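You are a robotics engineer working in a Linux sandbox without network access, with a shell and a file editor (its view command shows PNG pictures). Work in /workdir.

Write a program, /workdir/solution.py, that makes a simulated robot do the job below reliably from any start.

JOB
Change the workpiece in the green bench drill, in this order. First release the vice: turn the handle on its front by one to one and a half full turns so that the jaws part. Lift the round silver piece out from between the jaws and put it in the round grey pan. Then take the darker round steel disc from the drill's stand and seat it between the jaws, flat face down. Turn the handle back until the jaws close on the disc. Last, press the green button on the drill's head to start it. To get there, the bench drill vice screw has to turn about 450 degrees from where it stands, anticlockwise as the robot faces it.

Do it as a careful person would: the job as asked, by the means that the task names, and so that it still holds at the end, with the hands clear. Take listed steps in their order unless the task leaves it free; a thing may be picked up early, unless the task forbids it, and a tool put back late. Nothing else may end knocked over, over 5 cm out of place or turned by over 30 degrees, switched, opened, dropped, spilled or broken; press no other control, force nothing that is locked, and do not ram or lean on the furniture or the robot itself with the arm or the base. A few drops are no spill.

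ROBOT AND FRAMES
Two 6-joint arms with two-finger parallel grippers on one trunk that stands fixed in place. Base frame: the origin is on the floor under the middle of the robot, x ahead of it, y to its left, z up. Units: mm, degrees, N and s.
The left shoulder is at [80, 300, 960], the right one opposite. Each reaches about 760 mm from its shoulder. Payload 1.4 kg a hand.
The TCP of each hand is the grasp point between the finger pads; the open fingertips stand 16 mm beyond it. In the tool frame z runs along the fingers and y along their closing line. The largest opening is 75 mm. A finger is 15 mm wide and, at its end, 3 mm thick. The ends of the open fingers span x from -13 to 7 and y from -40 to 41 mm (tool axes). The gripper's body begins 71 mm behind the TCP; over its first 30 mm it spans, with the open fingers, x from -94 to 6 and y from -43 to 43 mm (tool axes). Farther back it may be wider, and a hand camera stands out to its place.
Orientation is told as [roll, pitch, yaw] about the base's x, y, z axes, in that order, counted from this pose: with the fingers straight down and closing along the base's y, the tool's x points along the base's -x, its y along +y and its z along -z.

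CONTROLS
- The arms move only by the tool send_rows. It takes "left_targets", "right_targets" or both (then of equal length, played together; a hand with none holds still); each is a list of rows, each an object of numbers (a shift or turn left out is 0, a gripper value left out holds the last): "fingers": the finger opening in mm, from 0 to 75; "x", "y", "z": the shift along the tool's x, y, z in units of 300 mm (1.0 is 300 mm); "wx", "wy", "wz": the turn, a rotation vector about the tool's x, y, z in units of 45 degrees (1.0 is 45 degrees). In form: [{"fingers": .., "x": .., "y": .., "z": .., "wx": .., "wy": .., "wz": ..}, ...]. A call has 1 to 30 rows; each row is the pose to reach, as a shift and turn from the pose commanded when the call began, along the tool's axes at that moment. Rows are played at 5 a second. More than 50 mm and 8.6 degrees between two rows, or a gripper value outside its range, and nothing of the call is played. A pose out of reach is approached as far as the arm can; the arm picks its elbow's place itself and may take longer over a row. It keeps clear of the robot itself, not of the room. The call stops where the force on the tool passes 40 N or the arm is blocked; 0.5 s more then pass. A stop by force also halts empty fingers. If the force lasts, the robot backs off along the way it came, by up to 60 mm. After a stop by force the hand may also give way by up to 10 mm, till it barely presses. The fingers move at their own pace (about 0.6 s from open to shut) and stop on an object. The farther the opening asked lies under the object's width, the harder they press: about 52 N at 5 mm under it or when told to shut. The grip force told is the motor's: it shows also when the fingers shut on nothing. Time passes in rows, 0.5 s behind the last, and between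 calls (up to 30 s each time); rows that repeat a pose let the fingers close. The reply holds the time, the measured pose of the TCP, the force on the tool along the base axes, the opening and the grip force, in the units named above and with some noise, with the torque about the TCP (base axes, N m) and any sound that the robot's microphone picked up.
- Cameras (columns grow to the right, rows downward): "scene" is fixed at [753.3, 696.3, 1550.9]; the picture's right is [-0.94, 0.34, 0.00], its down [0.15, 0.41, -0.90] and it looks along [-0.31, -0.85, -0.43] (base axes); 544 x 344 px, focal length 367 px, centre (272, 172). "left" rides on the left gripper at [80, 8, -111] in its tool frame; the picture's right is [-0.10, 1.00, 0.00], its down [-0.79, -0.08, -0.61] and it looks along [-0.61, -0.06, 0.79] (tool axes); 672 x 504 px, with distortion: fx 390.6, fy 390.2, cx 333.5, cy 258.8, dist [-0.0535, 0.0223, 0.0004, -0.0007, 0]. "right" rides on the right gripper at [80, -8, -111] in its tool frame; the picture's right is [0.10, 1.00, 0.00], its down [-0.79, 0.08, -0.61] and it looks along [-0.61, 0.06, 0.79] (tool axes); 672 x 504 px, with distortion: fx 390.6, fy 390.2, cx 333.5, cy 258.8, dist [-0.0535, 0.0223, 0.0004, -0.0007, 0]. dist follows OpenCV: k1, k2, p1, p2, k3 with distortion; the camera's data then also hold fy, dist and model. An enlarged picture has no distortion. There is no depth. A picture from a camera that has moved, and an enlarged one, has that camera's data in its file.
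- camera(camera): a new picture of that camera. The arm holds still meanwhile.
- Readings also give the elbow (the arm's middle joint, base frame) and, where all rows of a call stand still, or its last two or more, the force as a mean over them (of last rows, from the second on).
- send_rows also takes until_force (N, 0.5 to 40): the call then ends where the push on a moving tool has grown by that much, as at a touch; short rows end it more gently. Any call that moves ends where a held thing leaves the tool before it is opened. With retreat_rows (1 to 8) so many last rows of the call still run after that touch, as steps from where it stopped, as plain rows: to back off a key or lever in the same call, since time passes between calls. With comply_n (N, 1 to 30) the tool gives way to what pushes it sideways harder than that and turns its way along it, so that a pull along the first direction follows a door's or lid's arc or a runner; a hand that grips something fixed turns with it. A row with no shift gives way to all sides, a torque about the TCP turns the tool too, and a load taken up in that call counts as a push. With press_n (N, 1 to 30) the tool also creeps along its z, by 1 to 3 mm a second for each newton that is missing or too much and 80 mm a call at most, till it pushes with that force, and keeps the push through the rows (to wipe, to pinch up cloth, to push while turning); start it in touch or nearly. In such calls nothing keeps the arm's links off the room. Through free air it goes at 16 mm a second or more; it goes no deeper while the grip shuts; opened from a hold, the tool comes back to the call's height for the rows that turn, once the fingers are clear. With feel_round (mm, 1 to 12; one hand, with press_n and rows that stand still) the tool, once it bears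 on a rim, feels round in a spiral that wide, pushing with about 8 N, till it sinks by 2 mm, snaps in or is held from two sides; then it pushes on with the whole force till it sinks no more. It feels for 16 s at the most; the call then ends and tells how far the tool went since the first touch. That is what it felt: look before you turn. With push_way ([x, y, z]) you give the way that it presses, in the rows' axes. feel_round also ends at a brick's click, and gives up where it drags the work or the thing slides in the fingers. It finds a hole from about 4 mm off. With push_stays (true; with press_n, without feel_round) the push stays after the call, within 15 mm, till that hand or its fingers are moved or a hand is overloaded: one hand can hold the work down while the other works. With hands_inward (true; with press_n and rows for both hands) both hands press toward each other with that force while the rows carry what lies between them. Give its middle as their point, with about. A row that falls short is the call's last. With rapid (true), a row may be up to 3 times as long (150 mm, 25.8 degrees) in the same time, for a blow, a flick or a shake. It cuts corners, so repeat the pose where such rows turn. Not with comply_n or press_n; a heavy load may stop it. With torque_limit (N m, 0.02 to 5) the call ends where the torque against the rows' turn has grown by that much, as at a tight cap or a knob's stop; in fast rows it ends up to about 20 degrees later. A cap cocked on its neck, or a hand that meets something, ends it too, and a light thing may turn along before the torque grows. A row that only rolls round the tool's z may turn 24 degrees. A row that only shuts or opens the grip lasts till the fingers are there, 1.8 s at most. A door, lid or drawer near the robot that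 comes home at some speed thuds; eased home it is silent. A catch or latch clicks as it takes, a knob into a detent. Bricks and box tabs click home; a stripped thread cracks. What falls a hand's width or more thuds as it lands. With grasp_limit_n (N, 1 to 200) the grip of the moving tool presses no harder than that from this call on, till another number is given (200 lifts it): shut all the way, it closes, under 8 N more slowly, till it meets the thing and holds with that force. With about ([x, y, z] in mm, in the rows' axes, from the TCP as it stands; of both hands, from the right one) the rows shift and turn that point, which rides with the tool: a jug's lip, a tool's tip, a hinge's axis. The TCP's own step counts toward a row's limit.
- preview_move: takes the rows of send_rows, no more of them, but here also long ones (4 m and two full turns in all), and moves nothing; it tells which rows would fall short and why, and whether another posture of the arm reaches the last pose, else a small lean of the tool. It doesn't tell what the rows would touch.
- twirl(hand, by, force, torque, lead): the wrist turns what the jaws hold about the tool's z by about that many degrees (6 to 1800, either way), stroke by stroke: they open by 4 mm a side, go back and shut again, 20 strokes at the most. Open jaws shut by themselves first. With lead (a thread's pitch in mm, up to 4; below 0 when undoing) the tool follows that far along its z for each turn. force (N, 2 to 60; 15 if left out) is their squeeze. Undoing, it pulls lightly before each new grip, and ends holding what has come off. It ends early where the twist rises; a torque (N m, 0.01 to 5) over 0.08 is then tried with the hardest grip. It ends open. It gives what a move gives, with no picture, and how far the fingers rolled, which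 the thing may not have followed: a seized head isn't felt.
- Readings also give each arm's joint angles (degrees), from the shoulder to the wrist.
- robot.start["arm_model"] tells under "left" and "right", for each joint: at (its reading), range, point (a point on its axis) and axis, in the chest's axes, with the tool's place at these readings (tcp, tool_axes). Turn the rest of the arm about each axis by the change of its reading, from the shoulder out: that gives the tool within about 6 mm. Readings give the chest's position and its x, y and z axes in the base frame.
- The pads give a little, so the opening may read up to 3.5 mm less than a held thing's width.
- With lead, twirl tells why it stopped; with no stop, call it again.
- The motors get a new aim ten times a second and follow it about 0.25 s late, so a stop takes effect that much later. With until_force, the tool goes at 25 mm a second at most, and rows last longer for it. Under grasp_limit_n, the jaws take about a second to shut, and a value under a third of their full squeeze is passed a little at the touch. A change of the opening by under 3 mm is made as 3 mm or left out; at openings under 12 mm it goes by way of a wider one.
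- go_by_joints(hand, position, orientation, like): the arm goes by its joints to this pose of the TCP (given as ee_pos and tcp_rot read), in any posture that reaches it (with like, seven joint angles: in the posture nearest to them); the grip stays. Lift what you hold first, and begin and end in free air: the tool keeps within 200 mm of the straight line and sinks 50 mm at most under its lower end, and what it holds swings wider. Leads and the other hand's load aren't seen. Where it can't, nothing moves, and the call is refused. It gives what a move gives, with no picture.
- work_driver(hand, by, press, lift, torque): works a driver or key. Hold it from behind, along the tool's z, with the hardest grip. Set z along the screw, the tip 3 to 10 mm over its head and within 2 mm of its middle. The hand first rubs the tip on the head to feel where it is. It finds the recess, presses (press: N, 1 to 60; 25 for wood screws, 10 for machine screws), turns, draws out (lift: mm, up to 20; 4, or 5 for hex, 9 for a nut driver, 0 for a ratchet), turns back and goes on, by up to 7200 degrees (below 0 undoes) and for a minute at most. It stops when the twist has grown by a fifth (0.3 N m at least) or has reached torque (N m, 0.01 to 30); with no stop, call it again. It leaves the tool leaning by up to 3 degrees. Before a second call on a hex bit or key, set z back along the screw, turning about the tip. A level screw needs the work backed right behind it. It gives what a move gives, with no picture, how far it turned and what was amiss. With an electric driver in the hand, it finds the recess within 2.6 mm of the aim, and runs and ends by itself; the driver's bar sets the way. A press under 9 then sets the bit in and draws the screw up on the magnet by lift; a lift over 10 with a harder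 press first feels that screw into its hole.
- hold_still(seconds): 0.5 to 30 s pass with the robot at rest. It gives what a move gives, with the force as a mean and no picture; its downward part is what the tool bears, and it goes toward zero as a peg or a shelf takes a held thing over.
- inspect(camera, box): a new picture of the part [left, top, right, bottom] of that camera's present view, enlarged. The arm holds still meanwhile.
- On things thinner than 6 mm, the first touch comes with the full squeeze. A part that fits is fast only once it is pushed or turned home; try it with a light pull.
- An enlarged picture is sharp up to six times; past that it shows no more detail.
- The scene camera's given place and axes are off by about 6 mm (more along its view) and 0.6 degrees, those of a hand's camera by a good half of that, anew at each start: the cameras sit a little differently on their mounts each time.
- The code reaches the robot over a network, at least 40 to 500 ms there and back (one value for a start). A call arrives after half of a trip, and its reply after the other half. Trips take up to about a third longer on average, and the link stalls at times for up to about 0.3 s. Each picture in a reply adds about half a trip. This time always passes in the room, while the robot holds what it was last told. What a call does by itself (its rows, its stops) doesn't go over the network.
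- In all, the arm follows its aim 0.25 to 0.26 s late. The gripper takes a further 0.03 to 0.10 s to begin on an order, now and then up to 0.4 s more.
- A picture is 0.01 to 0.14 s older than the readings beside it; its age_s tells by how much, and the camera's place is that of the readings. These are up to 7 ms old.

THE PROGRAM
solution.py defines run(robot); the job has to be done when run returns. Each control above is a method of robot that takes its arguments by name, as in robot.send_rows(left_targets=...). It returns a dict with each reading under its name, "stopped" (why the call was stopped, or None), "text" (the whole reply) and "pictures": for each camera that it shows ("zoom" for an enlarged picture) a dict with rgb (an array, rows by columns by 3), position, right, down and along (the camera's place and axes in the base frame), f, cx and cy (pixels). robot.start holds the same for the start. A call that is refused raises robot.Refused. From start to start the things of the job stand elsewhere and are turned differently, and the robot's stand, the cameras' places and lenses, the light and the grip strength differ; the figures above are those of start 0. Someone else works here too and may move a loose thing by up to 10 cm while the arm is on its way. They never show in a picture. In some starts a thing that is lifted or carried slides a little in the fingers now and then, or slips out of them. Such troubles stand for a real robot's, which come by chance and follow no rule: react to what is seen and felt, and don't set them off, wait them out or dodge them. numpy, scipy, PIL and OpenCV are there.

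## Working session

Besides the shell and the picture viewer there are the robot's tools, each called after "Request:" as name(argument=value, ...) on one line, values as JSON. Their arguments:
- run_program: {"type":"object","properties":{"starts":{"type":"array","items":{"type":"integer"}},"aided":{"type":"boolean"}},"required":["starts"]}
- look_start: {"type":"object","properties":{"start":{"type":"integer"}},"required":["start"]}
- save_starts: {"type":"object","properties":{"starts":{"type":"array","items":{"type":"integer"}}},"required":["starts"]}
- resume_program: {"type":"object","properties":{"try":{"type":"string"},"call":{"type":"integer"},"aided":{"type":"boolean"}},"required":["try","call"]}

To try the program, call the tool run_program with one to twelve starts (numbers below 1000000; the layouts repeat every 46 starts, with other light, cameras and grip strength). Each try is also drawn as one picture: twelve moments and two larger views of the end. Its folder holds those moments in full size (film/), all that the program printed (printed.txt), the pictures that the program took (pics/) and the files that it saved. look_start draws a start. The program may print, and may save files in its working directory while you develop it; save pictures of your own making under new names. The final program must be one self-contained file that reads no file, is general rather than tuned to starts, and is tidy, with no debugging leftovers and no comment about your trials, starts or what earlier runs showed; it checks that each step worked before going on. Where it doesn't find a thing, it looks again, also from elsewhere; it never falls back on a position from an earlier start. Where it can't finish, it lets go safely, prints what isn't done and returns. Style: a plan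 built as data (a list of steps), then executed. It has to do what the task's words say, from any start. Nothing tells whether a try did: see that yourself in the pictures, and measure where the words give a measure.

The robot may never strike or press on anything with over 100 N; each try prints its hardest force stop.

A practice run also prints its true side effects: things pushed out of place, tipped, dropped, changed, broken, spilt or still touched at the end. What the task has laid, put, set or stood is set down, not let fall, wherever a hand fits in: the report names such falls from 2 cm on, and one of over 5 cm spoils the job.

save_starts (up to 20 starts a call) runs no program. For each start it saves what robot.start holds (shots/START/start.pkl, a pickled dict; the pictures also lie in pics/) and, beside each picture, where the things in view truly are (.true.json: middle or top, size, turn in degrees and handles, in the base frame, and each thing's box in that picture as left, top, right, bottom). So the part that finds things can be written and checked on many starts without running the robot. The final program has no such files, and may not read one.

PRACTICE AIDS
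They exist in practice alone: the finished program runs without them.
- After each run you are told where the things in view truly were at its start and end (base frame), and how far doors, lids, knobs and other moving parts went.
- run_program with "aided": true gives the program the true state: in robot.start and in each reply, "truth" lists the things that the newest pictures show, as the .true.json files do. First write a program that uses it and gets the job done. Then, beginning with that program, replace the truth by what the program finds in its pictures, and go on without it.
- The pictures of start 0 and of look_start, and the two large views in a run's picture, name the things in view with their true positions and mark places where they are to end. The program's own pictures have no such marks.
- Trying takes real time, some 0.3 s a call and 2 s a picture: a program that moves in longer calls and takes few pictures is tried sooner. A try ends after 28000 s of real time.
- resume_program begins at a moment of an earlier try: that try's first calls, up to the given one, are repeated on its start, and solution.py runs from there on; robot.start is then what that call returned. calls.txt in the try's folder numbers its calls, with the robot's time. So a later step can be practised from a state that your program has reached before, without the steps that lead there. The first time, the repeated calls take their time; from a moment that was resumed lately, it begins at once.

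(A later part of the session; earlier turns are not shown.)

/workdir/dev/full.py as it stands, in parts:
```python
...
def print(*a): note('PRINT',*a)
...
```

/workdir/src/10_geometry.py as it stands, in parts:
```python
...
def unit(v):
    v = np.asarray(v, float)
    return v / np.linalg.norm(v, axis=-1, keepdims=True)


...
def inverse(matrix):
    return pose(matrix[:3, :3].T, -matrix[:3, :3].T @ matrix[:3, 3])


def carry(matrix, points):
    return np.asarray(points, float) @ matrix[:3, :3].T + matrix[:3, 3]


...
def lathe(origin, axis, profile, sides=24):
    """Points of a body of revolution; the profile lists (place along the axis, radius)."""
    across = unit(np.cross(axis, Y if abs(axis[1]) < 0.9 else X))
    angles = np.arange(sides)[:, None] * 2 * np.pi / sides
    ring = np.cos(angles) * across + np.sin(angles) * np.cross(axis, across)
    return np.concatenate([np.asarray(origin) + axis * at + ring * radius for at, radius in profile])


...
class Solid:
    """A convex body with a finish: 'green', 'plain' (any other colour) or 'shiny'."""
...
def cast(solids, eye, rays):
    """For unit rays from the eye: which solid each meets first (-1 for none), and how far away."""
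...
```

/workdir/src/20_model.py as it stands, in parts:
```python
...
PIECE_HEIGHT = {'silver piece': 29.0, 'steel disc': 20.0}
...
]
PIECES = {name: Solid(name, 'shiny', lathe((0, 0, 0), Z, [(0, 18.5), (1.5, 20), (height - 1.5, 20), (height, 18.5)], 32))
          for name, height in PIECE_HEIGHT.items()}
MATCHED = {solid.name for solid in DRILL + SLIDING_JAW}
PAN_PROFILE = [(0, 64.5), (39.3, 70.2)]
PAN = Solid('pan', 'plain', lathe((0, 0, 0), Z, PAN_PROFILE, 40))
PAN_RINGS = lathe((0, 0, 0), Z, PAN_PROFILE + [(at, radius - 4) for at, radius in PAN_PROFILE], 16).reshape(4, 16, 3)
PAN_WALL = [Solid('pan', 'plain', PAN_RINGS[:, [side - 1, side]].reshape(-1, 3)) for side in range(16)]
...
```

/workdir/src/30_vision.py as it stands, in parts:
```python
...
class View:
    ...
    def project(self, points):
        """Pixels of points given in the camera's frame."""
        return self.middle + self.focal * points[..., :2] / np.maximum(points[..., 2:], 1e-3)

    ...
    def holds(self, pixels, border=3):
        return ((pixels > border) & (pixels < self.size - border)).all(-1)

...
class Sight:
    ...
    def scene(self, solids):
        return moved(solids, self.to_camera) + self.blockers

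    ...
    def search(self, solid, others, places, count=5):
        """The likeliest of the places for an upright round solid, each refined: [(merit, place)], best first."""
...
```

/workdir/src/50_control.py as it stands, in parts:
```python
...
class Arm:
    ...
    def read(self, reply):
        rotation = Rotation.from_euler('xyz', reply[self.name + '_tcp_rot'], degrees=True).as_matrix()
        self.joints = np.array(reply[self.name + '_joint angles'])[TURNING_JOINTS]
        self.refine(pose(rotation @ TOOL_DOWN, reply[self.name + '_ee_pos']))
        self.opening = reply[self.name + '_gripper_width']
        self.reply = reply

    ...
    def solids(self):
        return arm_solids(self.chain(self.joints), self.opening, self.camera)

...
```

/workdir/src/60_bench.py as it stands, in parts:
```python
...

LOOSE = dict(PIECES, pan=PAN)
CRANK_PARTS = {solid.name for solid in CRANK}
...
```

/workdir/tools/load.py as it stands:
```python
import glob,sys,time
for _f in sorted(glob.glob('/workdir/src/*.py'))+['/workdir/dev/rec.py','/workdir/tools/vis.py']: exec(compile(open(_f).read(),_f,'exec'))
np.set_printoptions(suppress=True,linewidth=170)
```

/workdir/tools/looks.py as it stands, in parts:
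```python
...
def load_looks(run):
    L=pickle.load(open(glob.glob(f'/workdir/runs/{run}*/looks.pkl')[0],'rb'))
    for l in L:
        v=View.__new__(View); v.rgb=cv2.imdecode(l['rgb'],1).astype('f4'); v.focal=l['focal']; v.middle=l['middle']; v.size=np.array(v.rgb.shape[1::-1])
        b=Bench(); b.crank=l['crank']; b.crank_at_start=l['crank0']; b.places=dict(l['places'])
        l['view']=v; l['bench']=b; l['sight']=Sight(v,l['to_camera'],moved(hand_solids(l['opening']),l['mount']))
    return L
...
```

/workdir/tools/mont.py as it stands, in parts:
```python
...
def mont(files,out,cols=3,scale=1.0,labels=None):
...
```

```bash
cd /workdir && cat runs/012_start0/trace.txt | cut -c1-220 | tail -130
```

```text
[59]   follow 7 miss [-0.3 -1.7 -3.9] dq [ 0.3  1.   0.1 -1.2  0.2  0.4] F [ 2.9 -0.8 -3.2]
[60] look#8 left sup 0.44 497 nudge [ 0.2 -0.1  0.1  0.   0.1  0. ] tool [-316.7   64.6  895.3]
[60] crank 476.5 true 476.9 (0.35, 67, array([ 1.4, -0.1, -0.2,  0.2]))
[60] PRINT done: release the vice
[60] choose right [17.4 40.3 47.9 47.4 87.1  0.6]
[61]   follow 20 miss [-1.9 -2.  -1.4] dq [-0.1 -0.4  1.  -0.6 -0.6  0.1] F [-0.6  1.6  2.4]
[62]   follow 11 miss [-0.2  1.7  1.9] dq [ 0.   0.  -0.3 -0.  -0.3  0.2] F [-7.8 -6.  -5. ]
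[63] look#9 right sup 0.43 590 nudge [ 3.3  1.1  3.   0.2  0.2 -0.1] tool [-105.8  -81.1 1031.6]
[63] search silver piece [(0.62, [-2.9, -0.9, 910.0]), (0.21, [-2.7, 9.7, 910.0]), (0.14, [-3.2, -45.0, 910.0])] true (array([ -2.2,  -0.5, 910. ]), 0)
[63] choose right ndarray tuple str
[64]   follow 6 miss [-0.4 -0.1 -5.1] dq [-0.   0.3  0.   0.5 -0.   0.2] F [ 1.9  0.7 -1.1]
[65] fingers 58.0 -> 58.0 tool [ -49.3  -47.2 1025.6] F [ 2.   2.6 -0.7]
[66] look#10 right sup 0.41 281 nudge [-2.6 -1.6 -3.7  0.3 -0.2 -0. ] tool [ -50.   -43.2 1028.8]
[67]   follow 1 miss [0.2 0.3 0.9] dq [ 0.   0.  -0.1 -0.1  0.2  0.4] F [8.3 6.6 0.6]
[67] settle 0.95 [0.2 0.3 0.9]
[68]   follow 12 miss [ 1.1  1.5 10.3] dq [ 0.1 -0.5 -0.7  0.2  0.2  0.4] F [0.9 0.8 1.7]
[69]   follow 2 miss [-0.3 -0.5 -1. ] dq [-0.1 -0.   0.3 -0.3 -0.3 -0.1] F [-2.  -2.3  0.7]
[69] settle 1.15 [-0.3 -0.5 -1. ]
[70]   follow 3 miss [0.9 0.2 7. ] dq [-0.1 -0.4 -0.2 -0.2 -0.2 -0.1] F [-3.4 -3.2  2.9]
[71] fingers 0.0 -> 38.9 tool [ -5.2  -4.2 941.8] F [-4.6 -2.6  2.2]
[72]   follow 9 miss [ -3.   -2.1 -24.3] dq [-0.   1.2  0.6  1.1 -0.2 -0.2] F [-0.8 -2.2 -2.7] 38.9 (array([ -4.6,  -5.6, 910. ]), 4) believed [ -7.1  -3.9 916.5]
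[73]   follow 9 miss [ -0.8  -0.3 -19.5] dq [-0.   1.3  0.2  1.1 -0.3 -0.3] F [ 4.9  3.6 -1.3] 38.9 (array([-46.8, -44.4, 975. ]), 3) believed [-47.1 -44.4 981.3]
[74] look#11 right sup 0.34 468 nudge [ 0.2  2.1  4.1 -0.3 -0.2 -0.1] tool [ -51.5  -49.2 1006.1]
[74] in hand 0.33 77 [ 0.3 -0.   1.2 -0.  -2.3  0. ]
[74] choose right [-119.1    0.   928. ] tuple
[75]   follow 5 miss [ -0.9  -1.9 -11.5] dq [-0.   0.5  0.6  0.4  0.2 -0.1] F [ 5.3  4.7 -0.8] 38.9 (array([-116.9,   -3.9,  985. ]), 4) believed [-120.5   -2.6  986.3]
[76] look#12 right sup 0.42 292 nudge [ 1.8  0.3  0.8 -0.   0.2  0.2] tool [-122.6   -7.8 1015.8]
[76] in hand 0.37 77 [ 1.1  0.  -0.3 -0.   4.2 -0. ]
[77]   follow 2 miss [-1.1  0.2 -3.1] dq [ 0.   0.1 -0.2  1.  -0.2  0.1] F [ 3.6  1.3 -3.5] 38.9 (array([-117.3,    0.2,  996. ]), 1) believed [-120.6   -0.1  994.8]
[77] settle 3.29 [-1.1  0.2 -3.1]
[78]   follow 7 miss [-0.4  1.7  2.7] dq [-0.  -0.1 -0.5  0.6 -0.6  0.2] F [-0.7 -0.8  1. ] 38.9 (array([-117.1,    2.4,  939. ]), 2) believed [-119.6    1.8  936.7]
[79]   follow 1 miss [ 1.4 -0.4  1.3] dq [ 0.1 -0.  -0.3  0.4  0.7 -0.2] F [2.5 3.1 0.8] 38.9 (array([-115.1,   -0.1,  937. ]), 2) believed [-117.6   -0.6  935.4]
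[79] settle 1.99 [ 1.4 -0.5  1.4]
[80]   follow 3 miss [ 0.8 -0.4  1.1] dq [ 0.1 -0.1 -0.2  0.3  0.6 -0.2] F [-0.2 -0.4 -0.2] 38.9 (array([-115.1,   -0.1,  930. ]), 2) believed [-118.1   -0.6  927.1]
[81] fingers 58.0 -> 57.7 tool [-121.7   -3.8  960.1] F [-0.3 -0.3  1.1]
[82]   follow 9 miss [ 1.4 -0.   6.8] dq [ 0.1 -0.2  0.3 -1.7  0.6 -0.2] F [-0.4 -0.6 -1.9]
[82] choose right [28.2 18.3 76.5 41.2 94.6  8.3]
[83]   follow 7 miss [-0.2 -1.3  3.8] dq [ 0.1 -1.3  1.6 -1.6  0.5  0. ] F [-2.2 -3.5 -3.8]
[84] look#13 right sup 0.43 502 nudge [-0.1 -1.2 -0.3  0.2  0.1  0.1] tool [-223.7  -78.7 1053.1]
[84] search silver piece [(0.26, [-114.9, 1.5, 928.0]), (0.19, [-9.6, 8.8, 910.0]), (0.03, [-98.0, -35.0, 928.0])] true (array([-115.5,    0.9,  928. ]), 0)
[85]   follow 10 miss [-0.5  1.8 -1.5] dq [ 0.  -0.2  0.6 -0.7 -0.6  0.1] F [-2.   0.3 -0. ]
[86] search silver piece [(0.49, [-114.1, 1.5, 928.0]), (0.19, [-9.5, 25.5, 910.0]), (0.08, [-108.5, -32.1, 928.0])] true (array([-115.5,    0.9,  928. ]), 0)
[86] choose right [27.7 19.3 75.3 41.4 94.2  8. ]
[87]   follow 10 miss [2.7 0.7 4.3] dq [-0.1 -0.1 -0.3 -0.5  0.2 -0. ] F [-2.2 -2.6 -2.5]
[88] look#14 right sup 0.44 508 nudge [-0.4  0.2 -0.2 -0.  -0.  -0. ] tool [-216.3  -75.3 1051.6]
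[88] search silver piece [(0.28, [-115.2, 1.4, 928.0]), (0.21, [-76.0, 37.1, 928.0]), (0.04, [-95.9, -33.8, 928.0])] true (array([-115.5,    0.9,  928. ]), 0)
[88] choose right [20.6 46.1 37.4 52.3 89.2  2.9]
[89]   follow 4 miss [0.5 1.3 4.7] dq [ 0.1 -0.4  0.1 -0.5  0.2  0.1] F [-10.9  -9.2  -5.6]
[90] look#15 right sup 0.42 588 nudge [-1.   0.   0.6  0.2 -0.2 -0.2] tool [-115.2  -50.3 1035. ]
[90] search silver piece [(0.27, [-115.6, 1.1, 928.0]), (0.24, [-90.7, 33.3, 928.0]), (0.0, [59.9, 230.3, 770.0])] true (array([-115.5,    0.9,  928. ]), 0)
[90] choose right [38.8 35.5 65.8 64.6 88.5  1.3]
[91]   follow 8 miss [-1.3  0.   1.2] dq [ 0.1  0.  -0.3  0.5 -0.1  0.2] F [5.8 5.9 2.2]
[92] look#16 right sup 0.45 150 nudge [ 1.7  0.1 -0.7 -0.   0.2  0.1] tool [-329.8  -55.2  943.1]
[92] search silver piece [(0.02, [-241.2, -93.2, 774.0])] true (array([-115.5,    0.9,  928. ]), 0)
[92] choose left [20.1 43.1 52.6 67.7 88.8 -1.5]
[93]   follow 10 miss [ 2.3  0.1 -1.6] dq [-0.1  0.2 -0.  -0.6 -0.1 -0.2] F [-0.3  0.2 -0.3]
[94]   follow 7 miss [-1.  -0.1 -0.9] dq [-0.2 -0.6  1.3 -0.8 -0.6  0. ] F [-13.7   0.8  -3.4]
[95] look#17 left sup 0.42 198 nudge [-1.4  1.5  1.  -0.  -0.3  0.2] tool [-283.6  126.7  942.9]
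[95] search silver piece [(0.12, [-10.4, -217.3, 770.0]), (0.11, [-21.8, -233.3, 770.0]), (0.0, [-158.1, -53.1, 770.0])] true (array([-115.5,    0.9,  928. ]), 0)
[95] choose right [ 14.3  27.1  78.3  74.4  73.4 -83.2]
[96]   follow 7 miss [ 2.   0.8 -2. ] dq [ 0.1  0.3  0.  -0.6  0.3  0.2] F [4.2 0.8 0.9]
[97]   follow 16 miss [-0.6  0.3  2.7] dq [-0.  -0.5  0.1  0.  -0.3 -0. ] F [ 2.5  1.5 -0.1]
[98] look#18 right sup 0.46 172 nudge [-0.9 -0.3 -0.4 -0.2  0.1  0.3] tool [-234.3 -211.8  944.9]
[98] search silver piece [(0.11, [-153.6, -24.0, 928.0]), (0.11, [-153.5, -39.9, 928.0]), (0.09, [-240.9, -153.0, 774.0])] true (array([-115.5,    0.9,  928. ]), 0)
[98] choose left [13.5 44.6 71.1 17.8 84.  -6.3]
[99]   follow 16 miss [ 0.5  0.2 -0.7] dq [-0.1 -0.1  0.3 -0.4 -0.3 -0.3] F [1.4 1.7 1.9]
[100]   follow 10 miss [-1.6  0.3  2.4] dq [-0.  -0.8  0.9 -0.5  0.2  0.2] F [-7.5 -1.   0.3]
[101] look#19 left sup 0.34 314 nudge [-0.3  0.2  0.8 -0.2 -0.  -0.1] tool [-168.5  184.9  896.3]
[101] search silver piece [(0.61, [-110.8, -1.2, 928.0]), (0.49, [-94.8, -14.5, 928.0]), (0.42, [-80.4, -26.4, 928.0])] true (array([-115.5,    0.9,  928. ]), 0)
[101] choose left [ 27.8  29.4  59.2  45.2  79.8 -10.2]
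[102]   follow 8 miss [ 1.8 -0.8 -4.9] dq [ 0.   0.8 -0.4  0.1 -0.1 -0. ] F [ 2.8 -1.  -0.1]
[103] look#20 left sup 0.4 445 nudge [ 1.5 -0.1 -1.2 -0.1  0.1 -0.1] tool [-229.2   33.9 1046.8]
[103] search silver piece [(0.44, [-114.2, 1.2, 928.0]), (0.42, [-114.6, 1.4, 928.0]), (0.42, [-115.1, 1.5, 928.0])] true (array([-115.5,    0.9,  928. ]), 0)
[103] choose left [ 40.7  35.9  69.2  44.3  78.8 -18.4]
[104]   follow 12 miss [-0.6 -0.4  2.8] dq [ 0.1 -0.8  0.9 -0.7  0.2  0.1] F [ 0.5 -1.2  2.7]
[105] look#21 left sup 0.42 231 nudge [ 1.9 -1.4 -0.9 -0.1  0.4 -0.1] tool [-287.9  -69.7  937.3]
[105] search pan [(0.58, [-211.6, -126.0, 770.0]), (0.16, [-209.4, -121.4, 770.0]), (0.13, [-220.9, -123.6, 770.0])] true (array([-210.7, -126.4,  770. ]), 0)
[105] choose right ndarray tuple str
[106]   follow 19 miss [-1.6 -1.2 -0.6] dq [ 0.1 -0.2  0.5 -0.1  0.1 -0. ] F [2.2 0.1 1.5]
[107]   follow 17 miss [ 0.2 -2.3 -1.8] dq [-0.1 -0.5  1.2 -0.4  0.  -0.2] F [3.2 3.9 0.5]
[108] fingers 58.0 -> 57.7 tool [-117.8   -2.3 1024.2] F [ 0.6  1.2 -1. ]
[109] look#22 right sup 0.42 484 nudge [-0.5  1.4  1.4 -0.1 -0.2  0.1] tool [-119.2   -2.5 1022.5]
[109] search silver piece [(0.57, [-116.9, 1.1, 928.0]), (0.54, [-117.0, 1.0, 928.0]), (0.13, [-103.4, -2.7, 928.0])] true (array([-115.5,    0.9,  928. ]), 0)
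[110]   follow 1 miss [-0.5  0.1  6.2] dq [-0.  -0.  -1.2  0.7 -0.1  0.2] F [-2.7 -2.9 -2.2]
[111]   follow 1 miss [ 0.6 -0.3 -5.8] dq [-0.  -0.2  1.5 -1.   0.1  0.1] F [-8.3 -9.1 -4.7]
[112]   follow 1 miss [-0.   1.   7.6] dq [ 0.   0.3 -2.   1.  -0.1  0.2] F [-6.5 -7.6 -3.9]
[113]   follow 1 miss [ 0.7  0.7 -2.3] dq [ 0.1  0.2  0.1 -0.3  0.2  0.1] F [3.9 3.9 1.6]
[113] settle 2.52 [ 0.7  0.7 -2.3]
[114]   follow 9 miss [-0.   0.  -7.8] dq [ 0.1  1.  -0.7  0.6  0.2  0.1] F [4.3 4.7 0.4]
[115]   follow 1 miss [ 0.2  0.2 -2.7] dq [-0.1  0.2  0.2 -0.2 -0.4 -0.2] F [8.7 9.1 1.5]
[116]   follow 1 miss [ 0.1 -0.1  0.9] dq [-0.  -0.2  0.3 -0.3 -0.1  0. ] F [-0.3 -0.6 -2.1]
[116] settle 0.95 [ 0.1 -0.1  0.9]
[117] fingers 0.0 -> 38.9 tool [-120.6   -1.5  958. ] F [5.6 5.7 1.2]
[118]   follow 3 miss [-2.  -2.9 -5.1] dq [ 0.1 -0.2  1.   0.1  0.4  0.1] F [-2.3 -1.8 -3.2] 38.9 (array([-116.9,   -3.9,  931. ]), 1) believed [-119.1   -2.2  932.8]
[119]   follow 7 miss [-2.4 -4.6 -0.8] dq [-0.  -1.1  1.8  0.1  0.5  0.2] F [-10.1 -11.7  -7.5] 38.9 (array([-117.8,   -4.3,  996. ]), 1) believed [-119.5   -3.9  997.1]
[120] look#23 right sup 0.43 536 nudge [ 0.3 -0.3  0.2  0.1  0.  -0. ] tool [-122.6   -5.5 1026.1]
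[120] in hand 0.54 71 [ 0.8 -0.1 -0.4  0.1  3.  -0.1]
[120] choose right [-211.6 -126.   774. ] tuple
[121]   follow 14 miss [-1.6  0.5 -3.5] dq [ 0.2  0.4 -0.   0.2 -0.2 -0.2] F [ 3.3  3.8 -0.2] 38.9 (array([-211.3, -127.7,  875. ]), 2) believed [-213.4 -125.8  876.4]
[122] look#24 right sup 0.34 262 nudge [ 1.5 -0.9 -1.2 -0.   0.1  0.1] tool [-215.2 -127.2  906. ]
[122] in hand 0.65 72 [ 0.4 -0.1 -0.   0.  -2.7 -0. ]
[122] search pan [] true (array([-210.7, -126.4,  770. ]), 0)
[122] Traceback (most recent call last):
  File "solution.py", line 1440, in run
    try: body(spy)
         ~~~~^^^^^
  File "solution.py", line 1364, in run
    step(worker, *arguments)
    ~~~~^^^^^^^^^^^^^^^^^^^^
  File "solution.py", line 1315, in bring
    self.put(arm, stage)
    ~~~~~~~~^^^^^^^^^^^^
  File "solution.py", line 1290, in put
    raise Setback('the pan is no longer where it was')
<run_path>.Setback: the pan is no longer where it was

[122] PRINT py", line 1440, in run
    try: body(spy)
         ~~~~^^^^^
  File "solution.py", line 1364, in run
    step(worker, *arguments)
    ~~~~^^^^^^^^^^^^^^^^^^^^
  File "solution.py", line 1315, in bring
    self.put(arm, stage)
    ~~~~~~~~^^^^^^^^^^^^
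  File "solution.py", line 1290, in put
    raise Setback('the pan is no longer where it was')
<run_path>.Setback: the pan is no longer where it was

[122] real time 388.86 cpu 32.37
```

View /workdir/start0/pics/000_scene.png

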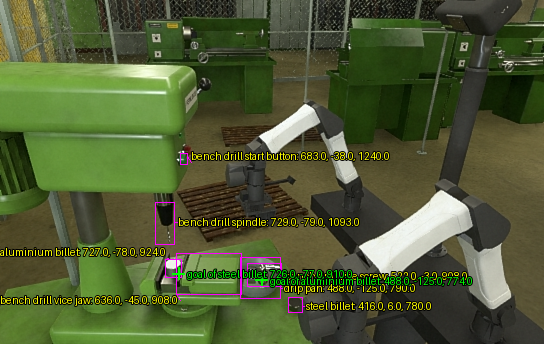

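```bash
cd /workdir && python tools/looks.py 012 9 10 11 12 13 15 20 22 23 -t && head -62 runs/012_start0/trace.txt | cut -c1-200
```

```text
[1] search pan [(0.55, [-207.8, -124.6, 770.0]), (0.54, [-208.0, -124.7, 770.0]), (0.15, [-219.2, -120.0, 770.0])] true (array([-210.7, -126.4,  770. ]), 0)
[1] search steel disc [(0.4, [-321.0, -27.2, 770.0])] true (array([-323.1,  -27.9,  770. ]), 0)
[1] choose left [ 25.5  18.3  80.7  37.   79.3 -10.9]
[2]   follow 10 miss [-0.2 -0.6 -2.4] dq [ 0.1 -0.1  0.6 -0.6 -0.   0.1] F [-5.2  1.4 -4.4]
[3] look#0 left sup 0.36 540 nudge [-2.1  0.4  2.9 -2.4 -1.2  0.6] tool [-274.1   59.3 1023.6]
[3] choose right [28.1 39.9 31.4 78.9 94.3  7.6]
[4]   follow 10 miss [-4.  -1.5  1.2] dq [ 0.1 -0.6  0.7  0.3  0.3 -0. ] F [ 2.  -0.3  2.1]
[5]   follow 11 miss [ 0.8 -0.4 -3.4] dq [-0.   0.8 -0.7  0.6  0.3  0. ] F [4.5 4.8 4.4]
[6] look#1 right sup 0.44 543 nudge [-6.8 -2.5 -2.6  0.7  0.3  2.5] tool [-224.   -78.7 1066.2]
[6] choose right [ 42.3  36.4  51.5  69.5 108.1  40.6]
[7]   follow 4 miss [ 0.1  0.6 -1. ] dq [ 0.1 -0.1  0.4 -0.4  0.3  0.1] F [ 5.3 10.2  4.3]
[8] look#2 right sup 0.37 356 nudge [ 0.4  1.1 -0.4  0.  -0.4 -0.2] tool [-309.2  -18.7 1006.4]
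[8] crank 20.27 true 19.4 (0.55, 70, array([ 0.3,  0.2, -0.1,  0.1]))
[8] PRINT done: find the drill and the things around it
[8] choose left 55.0 -80.0 142.9
[9]   follow 12 miss [-0.6  0.6 -1.8] dq [ 0.  -0.2  0.7 -0.7 -0.1  0.5] F [6.  2.8 0.3]
[10]   follow 26 miss [ 1.3 -0.7 -0.5] dq [-0.   0.4 -0.5 -0.   0.1  0. ] F [ 3.1 -0.4 -0.1]
[11] fingers 42.0 -> 42.0 tool [-312.2  -19.9  945.3] F [ 0.2 -0.   0.8]
[12] look#3 left sup 0.42 467 nudge [ 3.2  6.8 -0.6  1.5 -0.8 -0.3] tool [-311.4  -17.   944. ]
[12] crank 20.72 true 19.4 (0.4, 68, array([ 0.4, -0.4, -0.1,  0.2]))
[13]   follow 1 miss [-1.2  0.1 -0.6] dq [ 0.1 -0.2  0.3  0.1 -0.1  0. ] F [-2.9  1.9  0.6]
[13] settle 1.33 [-1.2  0.1 -0.6]
[14]   follow 5 miss [-0.3  1.4  2.1] dq [-0.1 -0.6  0.1  0.8 -0.1  0.4] F [-4.6  1.   1.5]
[15]   follow 1 miss [ 0.6 -0.7 -0.3] dq [ 0.   0.3 -0.3  0.   0.1 -0.3] F [-3.6  2.   1. ]
[15] settle 0.96 [ 0.6 -0.7 -0.3]
[16] fingers 0.0 -> 18.2 tool [-261.9   12.8  940.1] F [-3.   0.6  0.7]
[17]   follow 6 miss [ 1.1 -0.8  1.5] dq [ 0.3  0.5 -0.3 -0.7  1.  -1. ] F [-2.3  1.2 -0.4] crank 47.81 46.6
[18]   follow 6 miss [0.9 0.3 3.9] dq [ 0.3 -0.1 -0.  -0.5  1.2 -0.6] F [ 3.6 -2.   1.6] crank 74.22 75.9
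[19]   follow 6 miss [-0.1  1.5  4.1] dq [ 0.1 -0.6 -0.1  0.5  0.8  0. ] F [-1.5  0.6  3.5] crank 102.69 105.9
[20]   follow 6 miss [-1.6  1.4  3.4] dq [-0.3 -0.8 -0.   1.2 -0.4  0.5] F [-4.9  1.5  6.1] crank 133.66 136.5
[21]   follow 5 miss [-2.8  2.8  2.2] dq [-0.6 -0.7  0.5  0.5 -0.8  0.7] F [-4.7  2.1  6.1] crank 158.35 161.4
[22]   follow 1 miss [0.1 0.4 0.9] dq [-0.1 -0.1 -0.   0.  -0.2  0.1] F [1.2 1.  0.5] crank 157.15 161.5
[23] fingers 42.0 -> 42.3 tool [-265.9   12.9  872.5] F [ 2.4  0.1 -2.1]
[24]   follow 7 miss [-0.7 -1.7 -3.6] dq [ 0.4  0.3  0.1  0.2  0.5 -0.4] F [ 5.3 -0.9 -4.7]
[25] look#4 left sup 0.45 393 nudge [-0.3  3.2 -0.5  0.6  0.3  0.4] tool [-315.    40.4  883.9]
[25] crank 161.36 true 161.5 (0.33, 66, array([ 0.7,  0. , -0.1,  0.9]))
[25] choose left 55.0 -80.0 161.9
[27]   follow 34 miss [-0.2 -0.4 -1.1] dq [ 0.1  0.5 -0.3 -0.2  0.3 -0.6] F [-0.3 -1.4  1.1]
[28] fingers 42.0 -> 42.3 tool [-312.7  -21.   875. ] F [ 0.1 -2.   1.2]
[29] look#5 left sup 0.47 381 nudge [-0.6 -1.6  0.9  0.1  0.3 -0.3] tool [-313.7  -23.3  875.3]
[29] crank 162.11 true 161.5 (0.35, 67, array([ 0.8, -0.1,  0.4, -0.2]))
[30]   follow 2 miss [1.  0.7 1.6] dq [-0.2 -0.2  0.1 -0.4 -0.2  0.1] F [-5.6  2.4  3.3]
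[30] settle 2.01 [0.9 0.8 1.6]
[31]   follow 6 miss [2.2 0.  2.2] dq [-0.2 -0.1 -0.5  0.2 -0.1  0.2] F [-4.6  2.6  3.3]
[32]   follow 1 miss [-1.  -0.2 -0.3] dq [ 0.1 -0.1  0.4 -0.5 -0.1 -0.3] F [ 1.2 -1.2  2.4]
[32] settle 1.06 [-1.  -0.2 -0.2]
[33] fingers 0.0 -> 18.2 tool [-264.6   12.9  870.2] F [-1.4  0.1  2.3]
[34]   follow 6 miss [-1.5  1.6 -0.1] dq [ 0.1  0.2 -0.   0.   1.1 -0.3] F [-2.7  1.9 -0.8] crank 189.1 191.0
[35]   follow 6 miss [-1.4  1.4 -0.9] dq [0.1 0.  0.2 0.  0.7 0.1] F [ 4.5 -4.   0.5] crank 218.42 221.0
[36]   follow 6 miss [-1.5  0.3 -1.1] dq [ 0.2 -0.   0.1  0.3  0.7 -0. ] F [ 2.2 -2.5  0.2] crank 248.6 250.2
[37]   follow 5 miss [-2.4 -0.3 -0.8] dq [ 0.1 -0.3  0.4  0.3  0.2  0.1] F [ 2.8 -2.6  1.4] crank 273.67 275.3
[38]   follow 5 miss [-2.8 -0.6 -0.7] dq [ 0.  -0.4  0.3  0.6 -0.3 -0.1] F [-2.1 -0.4  3.5] crank 298.05 299.9
[39]   follow 5 miss [-2.7 -0.1  0.1] dq [-0.1 -0.3  0.4  0.  -0.6  0. ] F [ 3.6 -2.7 -0.4] crank 324.0 324.8
[40]   follow 1 miss [-0.2  0.2  0.4] dq [-0.1 -0.1  0.   0.1 -0.2 -0.1] F [ 5.5 -0.7 -2.7] crank 324.65 324.8
[41] fingers 42.0 -> 42.3 tool [-265.7  -21.7  937.5] F [ 2.3 -1.2 -1.3]
[42]   follow 7 miss [-2.3  0.6 -2.9] dq [-0.  -0.1  0.6  0.3  0.2 -0.1] F [ 3.   0.2 -2.2]
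[43] look#6 left sup 0.46 425 nudge [ 0.1  1.4 -0.8  0.3  0.2  0.2] tool [-315.7   12.3  939.6]
[43] crank 325.13 true 324.8 (0.32, 61, array([ 0.9, -0.3, -0.1,  0.3]))
[43] choose left 55.0 -80.0 151.7
[45]   follow 37 miss [-0.2  2.1  1.2] dq [-0.2 -0.3  0.3 -0.  -0.  -0.5] F [-3.5  3.3  1.8]
[46] fingers 42.0 -> 42.3 tool [-312.7  -51.8  943.5] F [-2.6  2.   0.7]
[47] look#7 left sup 0.38 496 nudge [-0.   2.3 -2.3 -0.2  0.  -0. ] tool [-310.1  -49.7  943.2]
```

View /workdir/v/a.png

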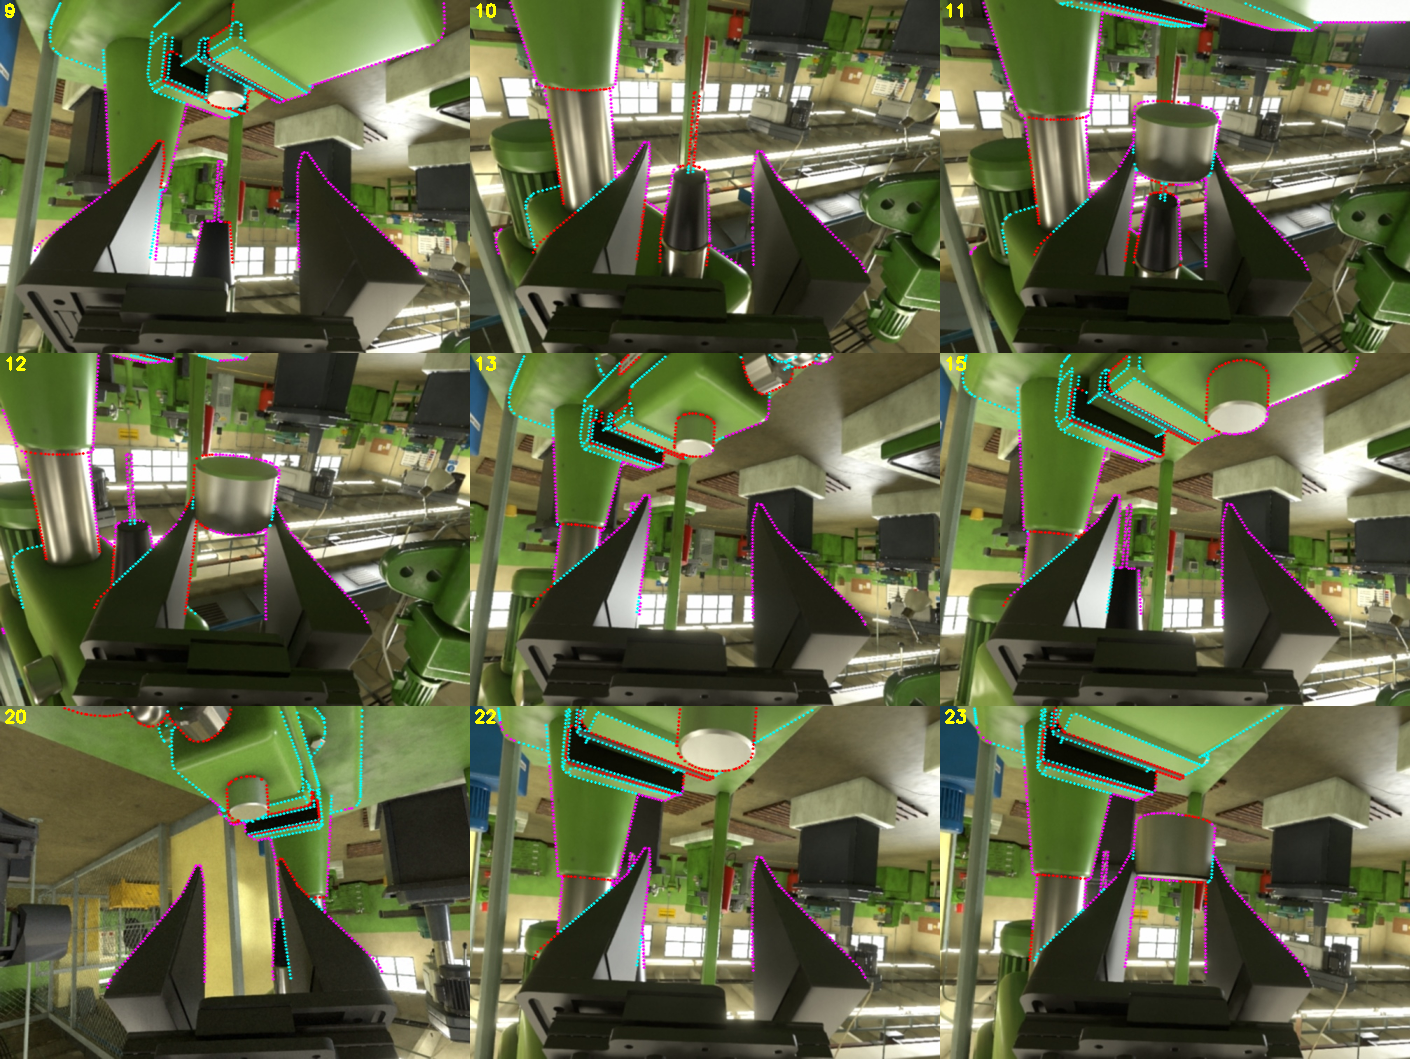

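```bash
cd /workdir && python tools/looks.py 012 2 16 17 18 19 21 -n
```

```text
(no output)
```

View /workdir/v/a.png

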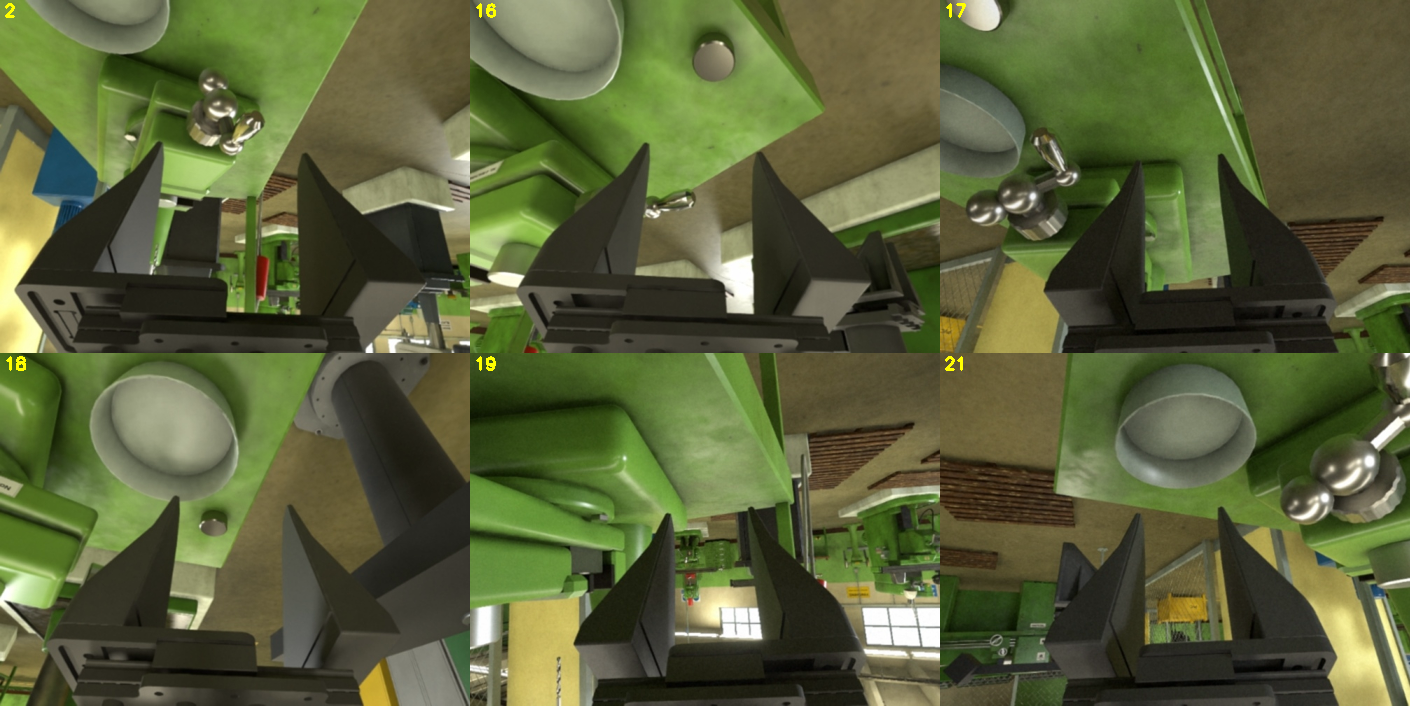

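```bash
cd /workdir && cat > dev/t_piece.py <<'EOF'
exec(open('/workdir/tools/looks.py').read().split("if __name__")[0])
def evaluate(runs,names=('silver piece','steel disc')):
    for run in runs:
        L=load_looks(run)
        for i,l in enumerate(L):
            if l['held']: continue
            b=l['bench']
            for name in names:
                t=l['truth'].get(name)
                if t is None: continue
                t=t[0]; top=t+PIECE_HEIGHT[name]*Z
                c=carry(l['to_camera'],top); vis=l['view'].holds(l['view'].project(c),10) and c[2]>50 and cast(l['sight'].scene(b.solids({name})),np.zeros(3),unit(c)[None])[1][0]>np.linalg.norm(c)-5
                r=b.search(l['sight'],name)
                tr=[(m,p) for m,p in r if np.linalg.norm(p-t)<8]; fa=[(m,p) for m,p in r if np.linalg.norm(p-t)>=15]
                el=np.degrees(np.arcsin(unit(inverse(l['to_camera'])[:3,3]-top)[2]))
                if vis or (fa and fa[0][0]>.15): print(run,i,name[:6],'vis' if vis else '---',f'el {el:.0f} d {np.linalg.norm(c):.0f}',tr and (round(float(tr[0][0]),2),(tr[0][1]-t).round(1)[:2].tolist()),'false',fa and (round(float(fa[0][0]),2),fa[0][1].round().tolist()),flush=True)
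if __name__=='__main__': evaluate(sys.argv[1:])
EOF
python - <<'EOF'
import re
p='/workdir/src/20_model.py'; s=open(p).read()
old=s[s.index("PIECES = {name"):s.index("MATCHED = ")]
s=s.replace(old,"PIECES = {name: Solid(name, 'plain', lathe((0, 0, 0), Z, [(0, 19.7), (height, 19.7)], 32)) for name, height in PIECE_HEIGHT.items()}\n")
open(p,'w').write(s)
EOF
time python dev/t_piece.py 012
```

```text
012 0 silver vis el 14 d 431 (0.43, [0.8, 0.3]) false (0.09, [-56.0, -145.0, 770.0])
012 0 steel  --- el 58 d 303 [] false (0.48, [-65.0, -138.0, 770.0])
012 1 silver vis el 27 d 400 (0.49, [-3.0, -1.4]) false (0.27, [-209.0, 42.0, 770.0])
012 1 steel  --- el 68 d 360 [] false (0.25, [-203.0, 50.0, 770.0])
012 2 silver vis el 16 d 446 (0.43, [-2.0, 0.8]) false (0.22, [-132.0, 22.0, 770.0])
012 2 steel  --- el 68 d 294 [] false (0.46, [-7.0, 40.0, 910.0])
012 3 silver vis el 1 d 451 (0.5, [4.0, 0.3]) false (0.07, [-168.0, -27.0, 928.0])
012 5 silver --- el -7 d 457 [] false (0.3, [-51.0, 110.0, 829.0])
012 5 steel  vis el 34 d 161 (0.09, [0.5, -0.4]) false (0.3, [-166.0, 20.0, 928.0])
012 6 silver vis el -1 d 455 (0.24, [2.0, -0.2]) false (0.02, [-117.0, 6.0, 928.0])
012 6 steel  --- el 46 d 200 [] false (0.23, [-215.0, -95.0, 774.0])
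012 7 silver --- el 1 d 452 [] false (0.48, [106.0, -76.0, 829.0])
012 8 steel  --- el 31 d 189 [] false (0.16, [-4.0, 91.0, 829.0])
012 9 silver vis el 23 d 291 (0.48, [-3.6, -3.0]) false (0.07, [262.0, -146.0, 770.0])
012 10 silver --- el 9 d 192 [] false (0.26, [-101.0, 42.0, 928.0])
012 10 steel  --- el 39 d 284 [] false (0.24, [-80.0, 42.0, 928.0])
012 13 silver vis el 23 d 295 (0.27, [-2.6, -1.8]) false (0.02, [-104.0, -39.0, 928.0])
012 13 steel  --- el 63 d 317 [] false (0.23, [-105.0, 11.0, 928.0])
012 14 silver vis el 24 d 287 (0.31, [-2.6, -1.7]) false (0.16, [-73.0, 37.0, 928.0])
012 14 steel  --- el 63 d 315 [] false (0.22, [-105.0, 11.0, 928.0])
012 15 silver vis el 29 d 202 (0.25, [-1.8, -2.1]) false (0.16, [-91.0, 35.0, 928.0])
012 15 steel  --- el 59 d 309 [] false (0.22, [-106.0, 14.0, 928.0])
012 16 steel  vis el 61 d 276 (0.37, [-1.9, -0.5]) false (0.01, [-113.0, -41.0, 928.0])
012 17 steel  vis el 54 d 297 (0.57, [-2.3, 0.9]) false (0.03, [-158.0, -53.0, 770.0])
012 18 silver --- el 14 d 317 [] false (0.17, [-157.0, -22.0, 928.0])
012 18 steel  vis el 38 d 394 (0.46, [1.8, -3.2]) false (0.06, [-333.0, -10.0, 770.0])
012 19 silver --- el -9 d 274 (0.67, [5.4, -2.2]) false (0.31, [-96.0, 43.0, 928.0])
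012 19 steel  --- el 30 d 251 [] false (0.42, [-134.0, 19.0, 928.0])
012 20 silver vis el 23 d 281 (0.36, [-3.7, 1.9]) false (0.19, [-76.0, 44.0, 928.0])
012 20 steel  --- el 66 d 302 [] false (0.28, [-95.0, -5.0, 928.0])
012 21 silver --- el 7 d 272 (0.32, [-1.1, 0.3]) false (0.33, [-5.0, -15.0, 910.0])
012 21 steel  --- el 69 d 215 [] false (0.19, [-251.0, -296.0, 770.0])
012 22 silver vis el 27 d 161 (0.41, [-4.0, -1.5]) false (0.39, [116.0, 211.0, 770.0])
real	0m9.251s
user	0m14.738s
sys	0m0.399s
```

```bash
cd /workdir && cat > dev/t_crop.py <<'EOF'
exec(open('/workdir/tools/looks.py').read().split("if __name__")[0])
run=sys.argv[1]; L=load_looks(run); ims=[];lab=[]
for a in sys.argv[2:]:
    i=int(a[1:]); name={'s':'silver piece','d':'steel disc'}[a[0]]; l=L[i]; t=l['truth'][name][0]
    c=carry(l['to_camera'],t+PIECE_HEIGHT[name]/2*Z); p=l['view'].project(c); r=390*34/c[2]; k=160/r
    M=np.array([[k,0,160-k*(p[0]-.5)],[0,k,160-k*(p[1]-.5)]])
    im=cv2.warpAffine(l['view'].rgb,M,(320,320),flags=cv2.INTER_CUBIC).clip(0,255).astype('u1')[...,::-1].copy()
    for h,rad,col in((PIECE_HEIGHT[name],20,(0,0,255)),(0,20,(255,0,0))):
        for q in l['view'].project(carry(l['to_camera'],lathe(t,Z,[(h,rad)],24))): cv2.circle(im,tuple(np.round((q-p)*k+160).astype(int).tolist()),1,col,-1)
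    ims.append(im[::-1,::-1].copy()); lab.append(a)
mont(ims,'/workdir/v/a.png',4,1,lab)
EOF
python dev/t_crop.py 012 s9 s13 s15 s20 s22 s1 d16 d17 d18 d5 s0 s2
```

```text
(no output)
```

View /workdir/v/a.png

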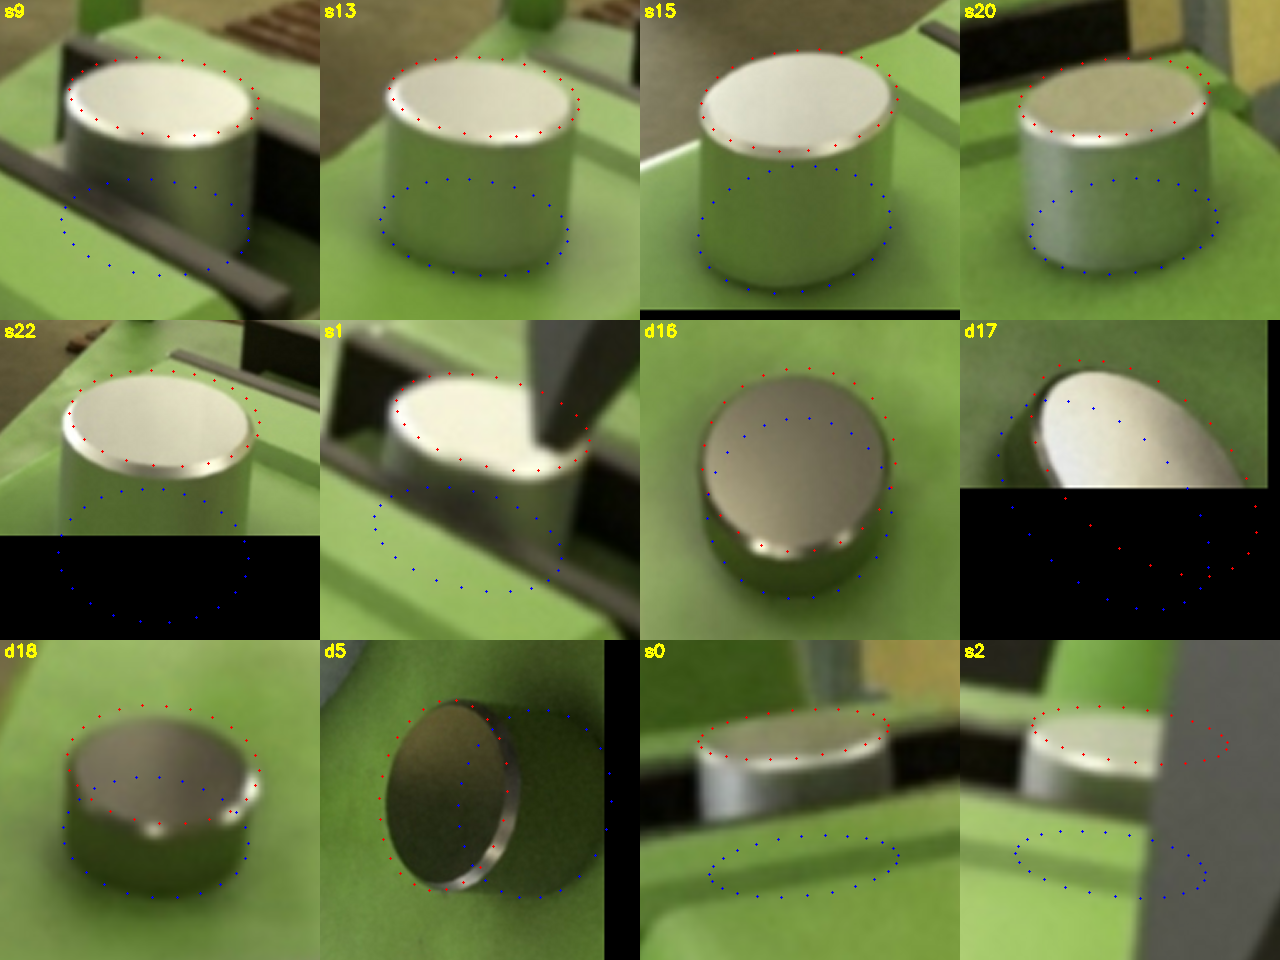

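```bash
cd /workdir && python - <<'EOF'
p='/workdir/src/20_model.py'; s=open(p).read()
old=s[s.index("PIECES = {name"):s.index("MATCHED = ")]
s=s.replace(old,"""PIECES = {name: Solid(name, 'shiny', lathe((0, 0, 0), Z, [(0, 18.5), (1.5, 20), (height - 1.5, 20), (height, 18.5)], 32))
          for name, height in PIECE_HEIGHT.items()}
# A piece's side mirrors what is around it, so it is looked for by its chamfered top.
CAPS = {name: Solid(name, 'shiny', lathe((0, 0, 0), Z, [(height - 1.8, 19.8), (height, 18.3)], 32))
        for name, height in PIECE_HEIGHT.items()}
""")
open(p,'w').write(s)
p='/workdir/src/60_bench.py'; s=open(p).read()
s=s.replace("LOOSE = dict(PIECES, pan=PAN)","LOOSE = dict(CAPS, pan=PAN)")
open(p,'w').write(s)
EOF
time python dev/t_piece.py 012
```

```text
012 0 silver vis el 14 d 431 (0.51, [-1.1, 1.0]) false (0.39, [-93.0, 29.0, 928.0])
012 0 steel  --- el 58 d 303 [] false (0.41, [0.0, 38.0, 910.0])
012 1 silver vis el 27 d 400 (0.62, [-1.4, 0.8]) false (0.4, [-217.0, 154.0, 770.0])
012 1 steel  --- el 68 d 360 [] false (0.41, [-215.0, 162.0, 770.0])
012 2 silver vis el 16 d 446 (0.57, [-2.7, -0.3]) false (0.29, [-84.0, 7.0, 928.0])
012 2 steel  --- el 68 d 294 [] false (0.34, [-5.0, 39.0, 910.0])
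012 3 silver vis el 1 d 451 (0.36, [3.6, -1.5]) false (0.43, [11.0, 108.0, 829.0])
012 3 steel  --- el 50 d 204 [] false (0.37, [57.0, 113.0, 829.0])
012 5 silver --- el -7 d 457 [] false (0.26, [16.0, 245.0, 770.0])
012 5 steel  vis el 34 d 161 (0.25, [-1.1, -0.3]) false (0.0, [-148.0, 70.0, 770.0])
012 6 silver vis el -1 d 455 (0.11, [0.3, -0.4]) false (0.2, [-230.0, -91.0, 774.0])
012 6 steel  --- el 46 d 200 [] false (0.24, [17.0, -103.0, 829.0])
012 7 silver --- el 1 d 452 [] false (0.34, [108.0, -82.0, 829.0])
012 9 silver vis el 23 d 291 (0.64, [-1.4, -0.3]) false (0.24, [-82.0, 24.0, 928.0])
012 9 steel  --- el 54 d 323 [] false (0.23, [-124.0, 26.0, 928.0])
012 10 silver --- el 9 d 192 [] false (0.24, [-109.0, -33.0, 928.0])
012 10 steel  --- el 39 d 284 [] false (0.24, [-78.0, 44.0, 928.0])
012 13 silver vis el 23 d 295 (0.66, [-0.8, 0.3]) false (0.05, [-99.0, -42.0, 928.0])
012 13 steel  --- el 63 d 317 [] false (0.53, [-101.0, 13.0, 928.0])
012 14 silver vis el 24 d 287 (0.76, [-0.6, 0.2]) false (0.17, [-8.0, -1.0, 910.0])
012 14 steel  --- el 63 d 315 [] false (0.54, [-102.0, 13.0, 928.0])
012 15 silver vis el 29 d 202 (0.69, [-0.4, 0.3]) false (0.15, [-4.0, 8.0, 910.0])
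012 15 steel  --- el 59 d 309 [] false (0.42, [-108.0, 12.0, 928.0])
012 16 silver --- el 14 d 312 [] false (0.21, [-356.0, 105.0, 770.0])
012 16 steel  vis el 61 d 276 (0.63, [-0.3, -0.3]) false (0.46, [-7.0, 25.0, 910.0])
012 17 silver --- el 13 d 319 [] false (0.39, [-71.0, -251.0, 770.0])
012 17 steel  vis el 54 d 297 (0.78, [-1.0, 0.2]) false (0.33, [-56.0, -263.0, 770.0])
012 18 silver --- el 14 d 317 [] false (0.4, [-157.0, -29.0, 928.0])
012 18 steel  vis el 38 d 394 (0.71, [0.7, -2.0]) false (0.31, [-146.0, -1.0, 928.0])
012 20 silver vis el 23 d 281 (0.61, [-0.2, 0.8]) false (0.36, [-77.0, 29.0, 928.0])
012 20 steel  --- el 66 d 302 [] false (0.52, [-98.0, -6.0, 928.0])
012 21 silver --- el 7 d 272 (0.81, [-4.2, 0.6]) false (0.41, [4.0, -20.0, 910.0])
012 21 steel  --- el 69 d 215 [] false (0.39, [-250.0, -340.0, 770.0])
012 22 silver vis el 27 d 161 (0.81, [-1.7, 0.2]) false (0.5, [151.0, 216.0, 770.0])
real	0m8.571s
user	0m14.073s
sys	0m0.395s
```

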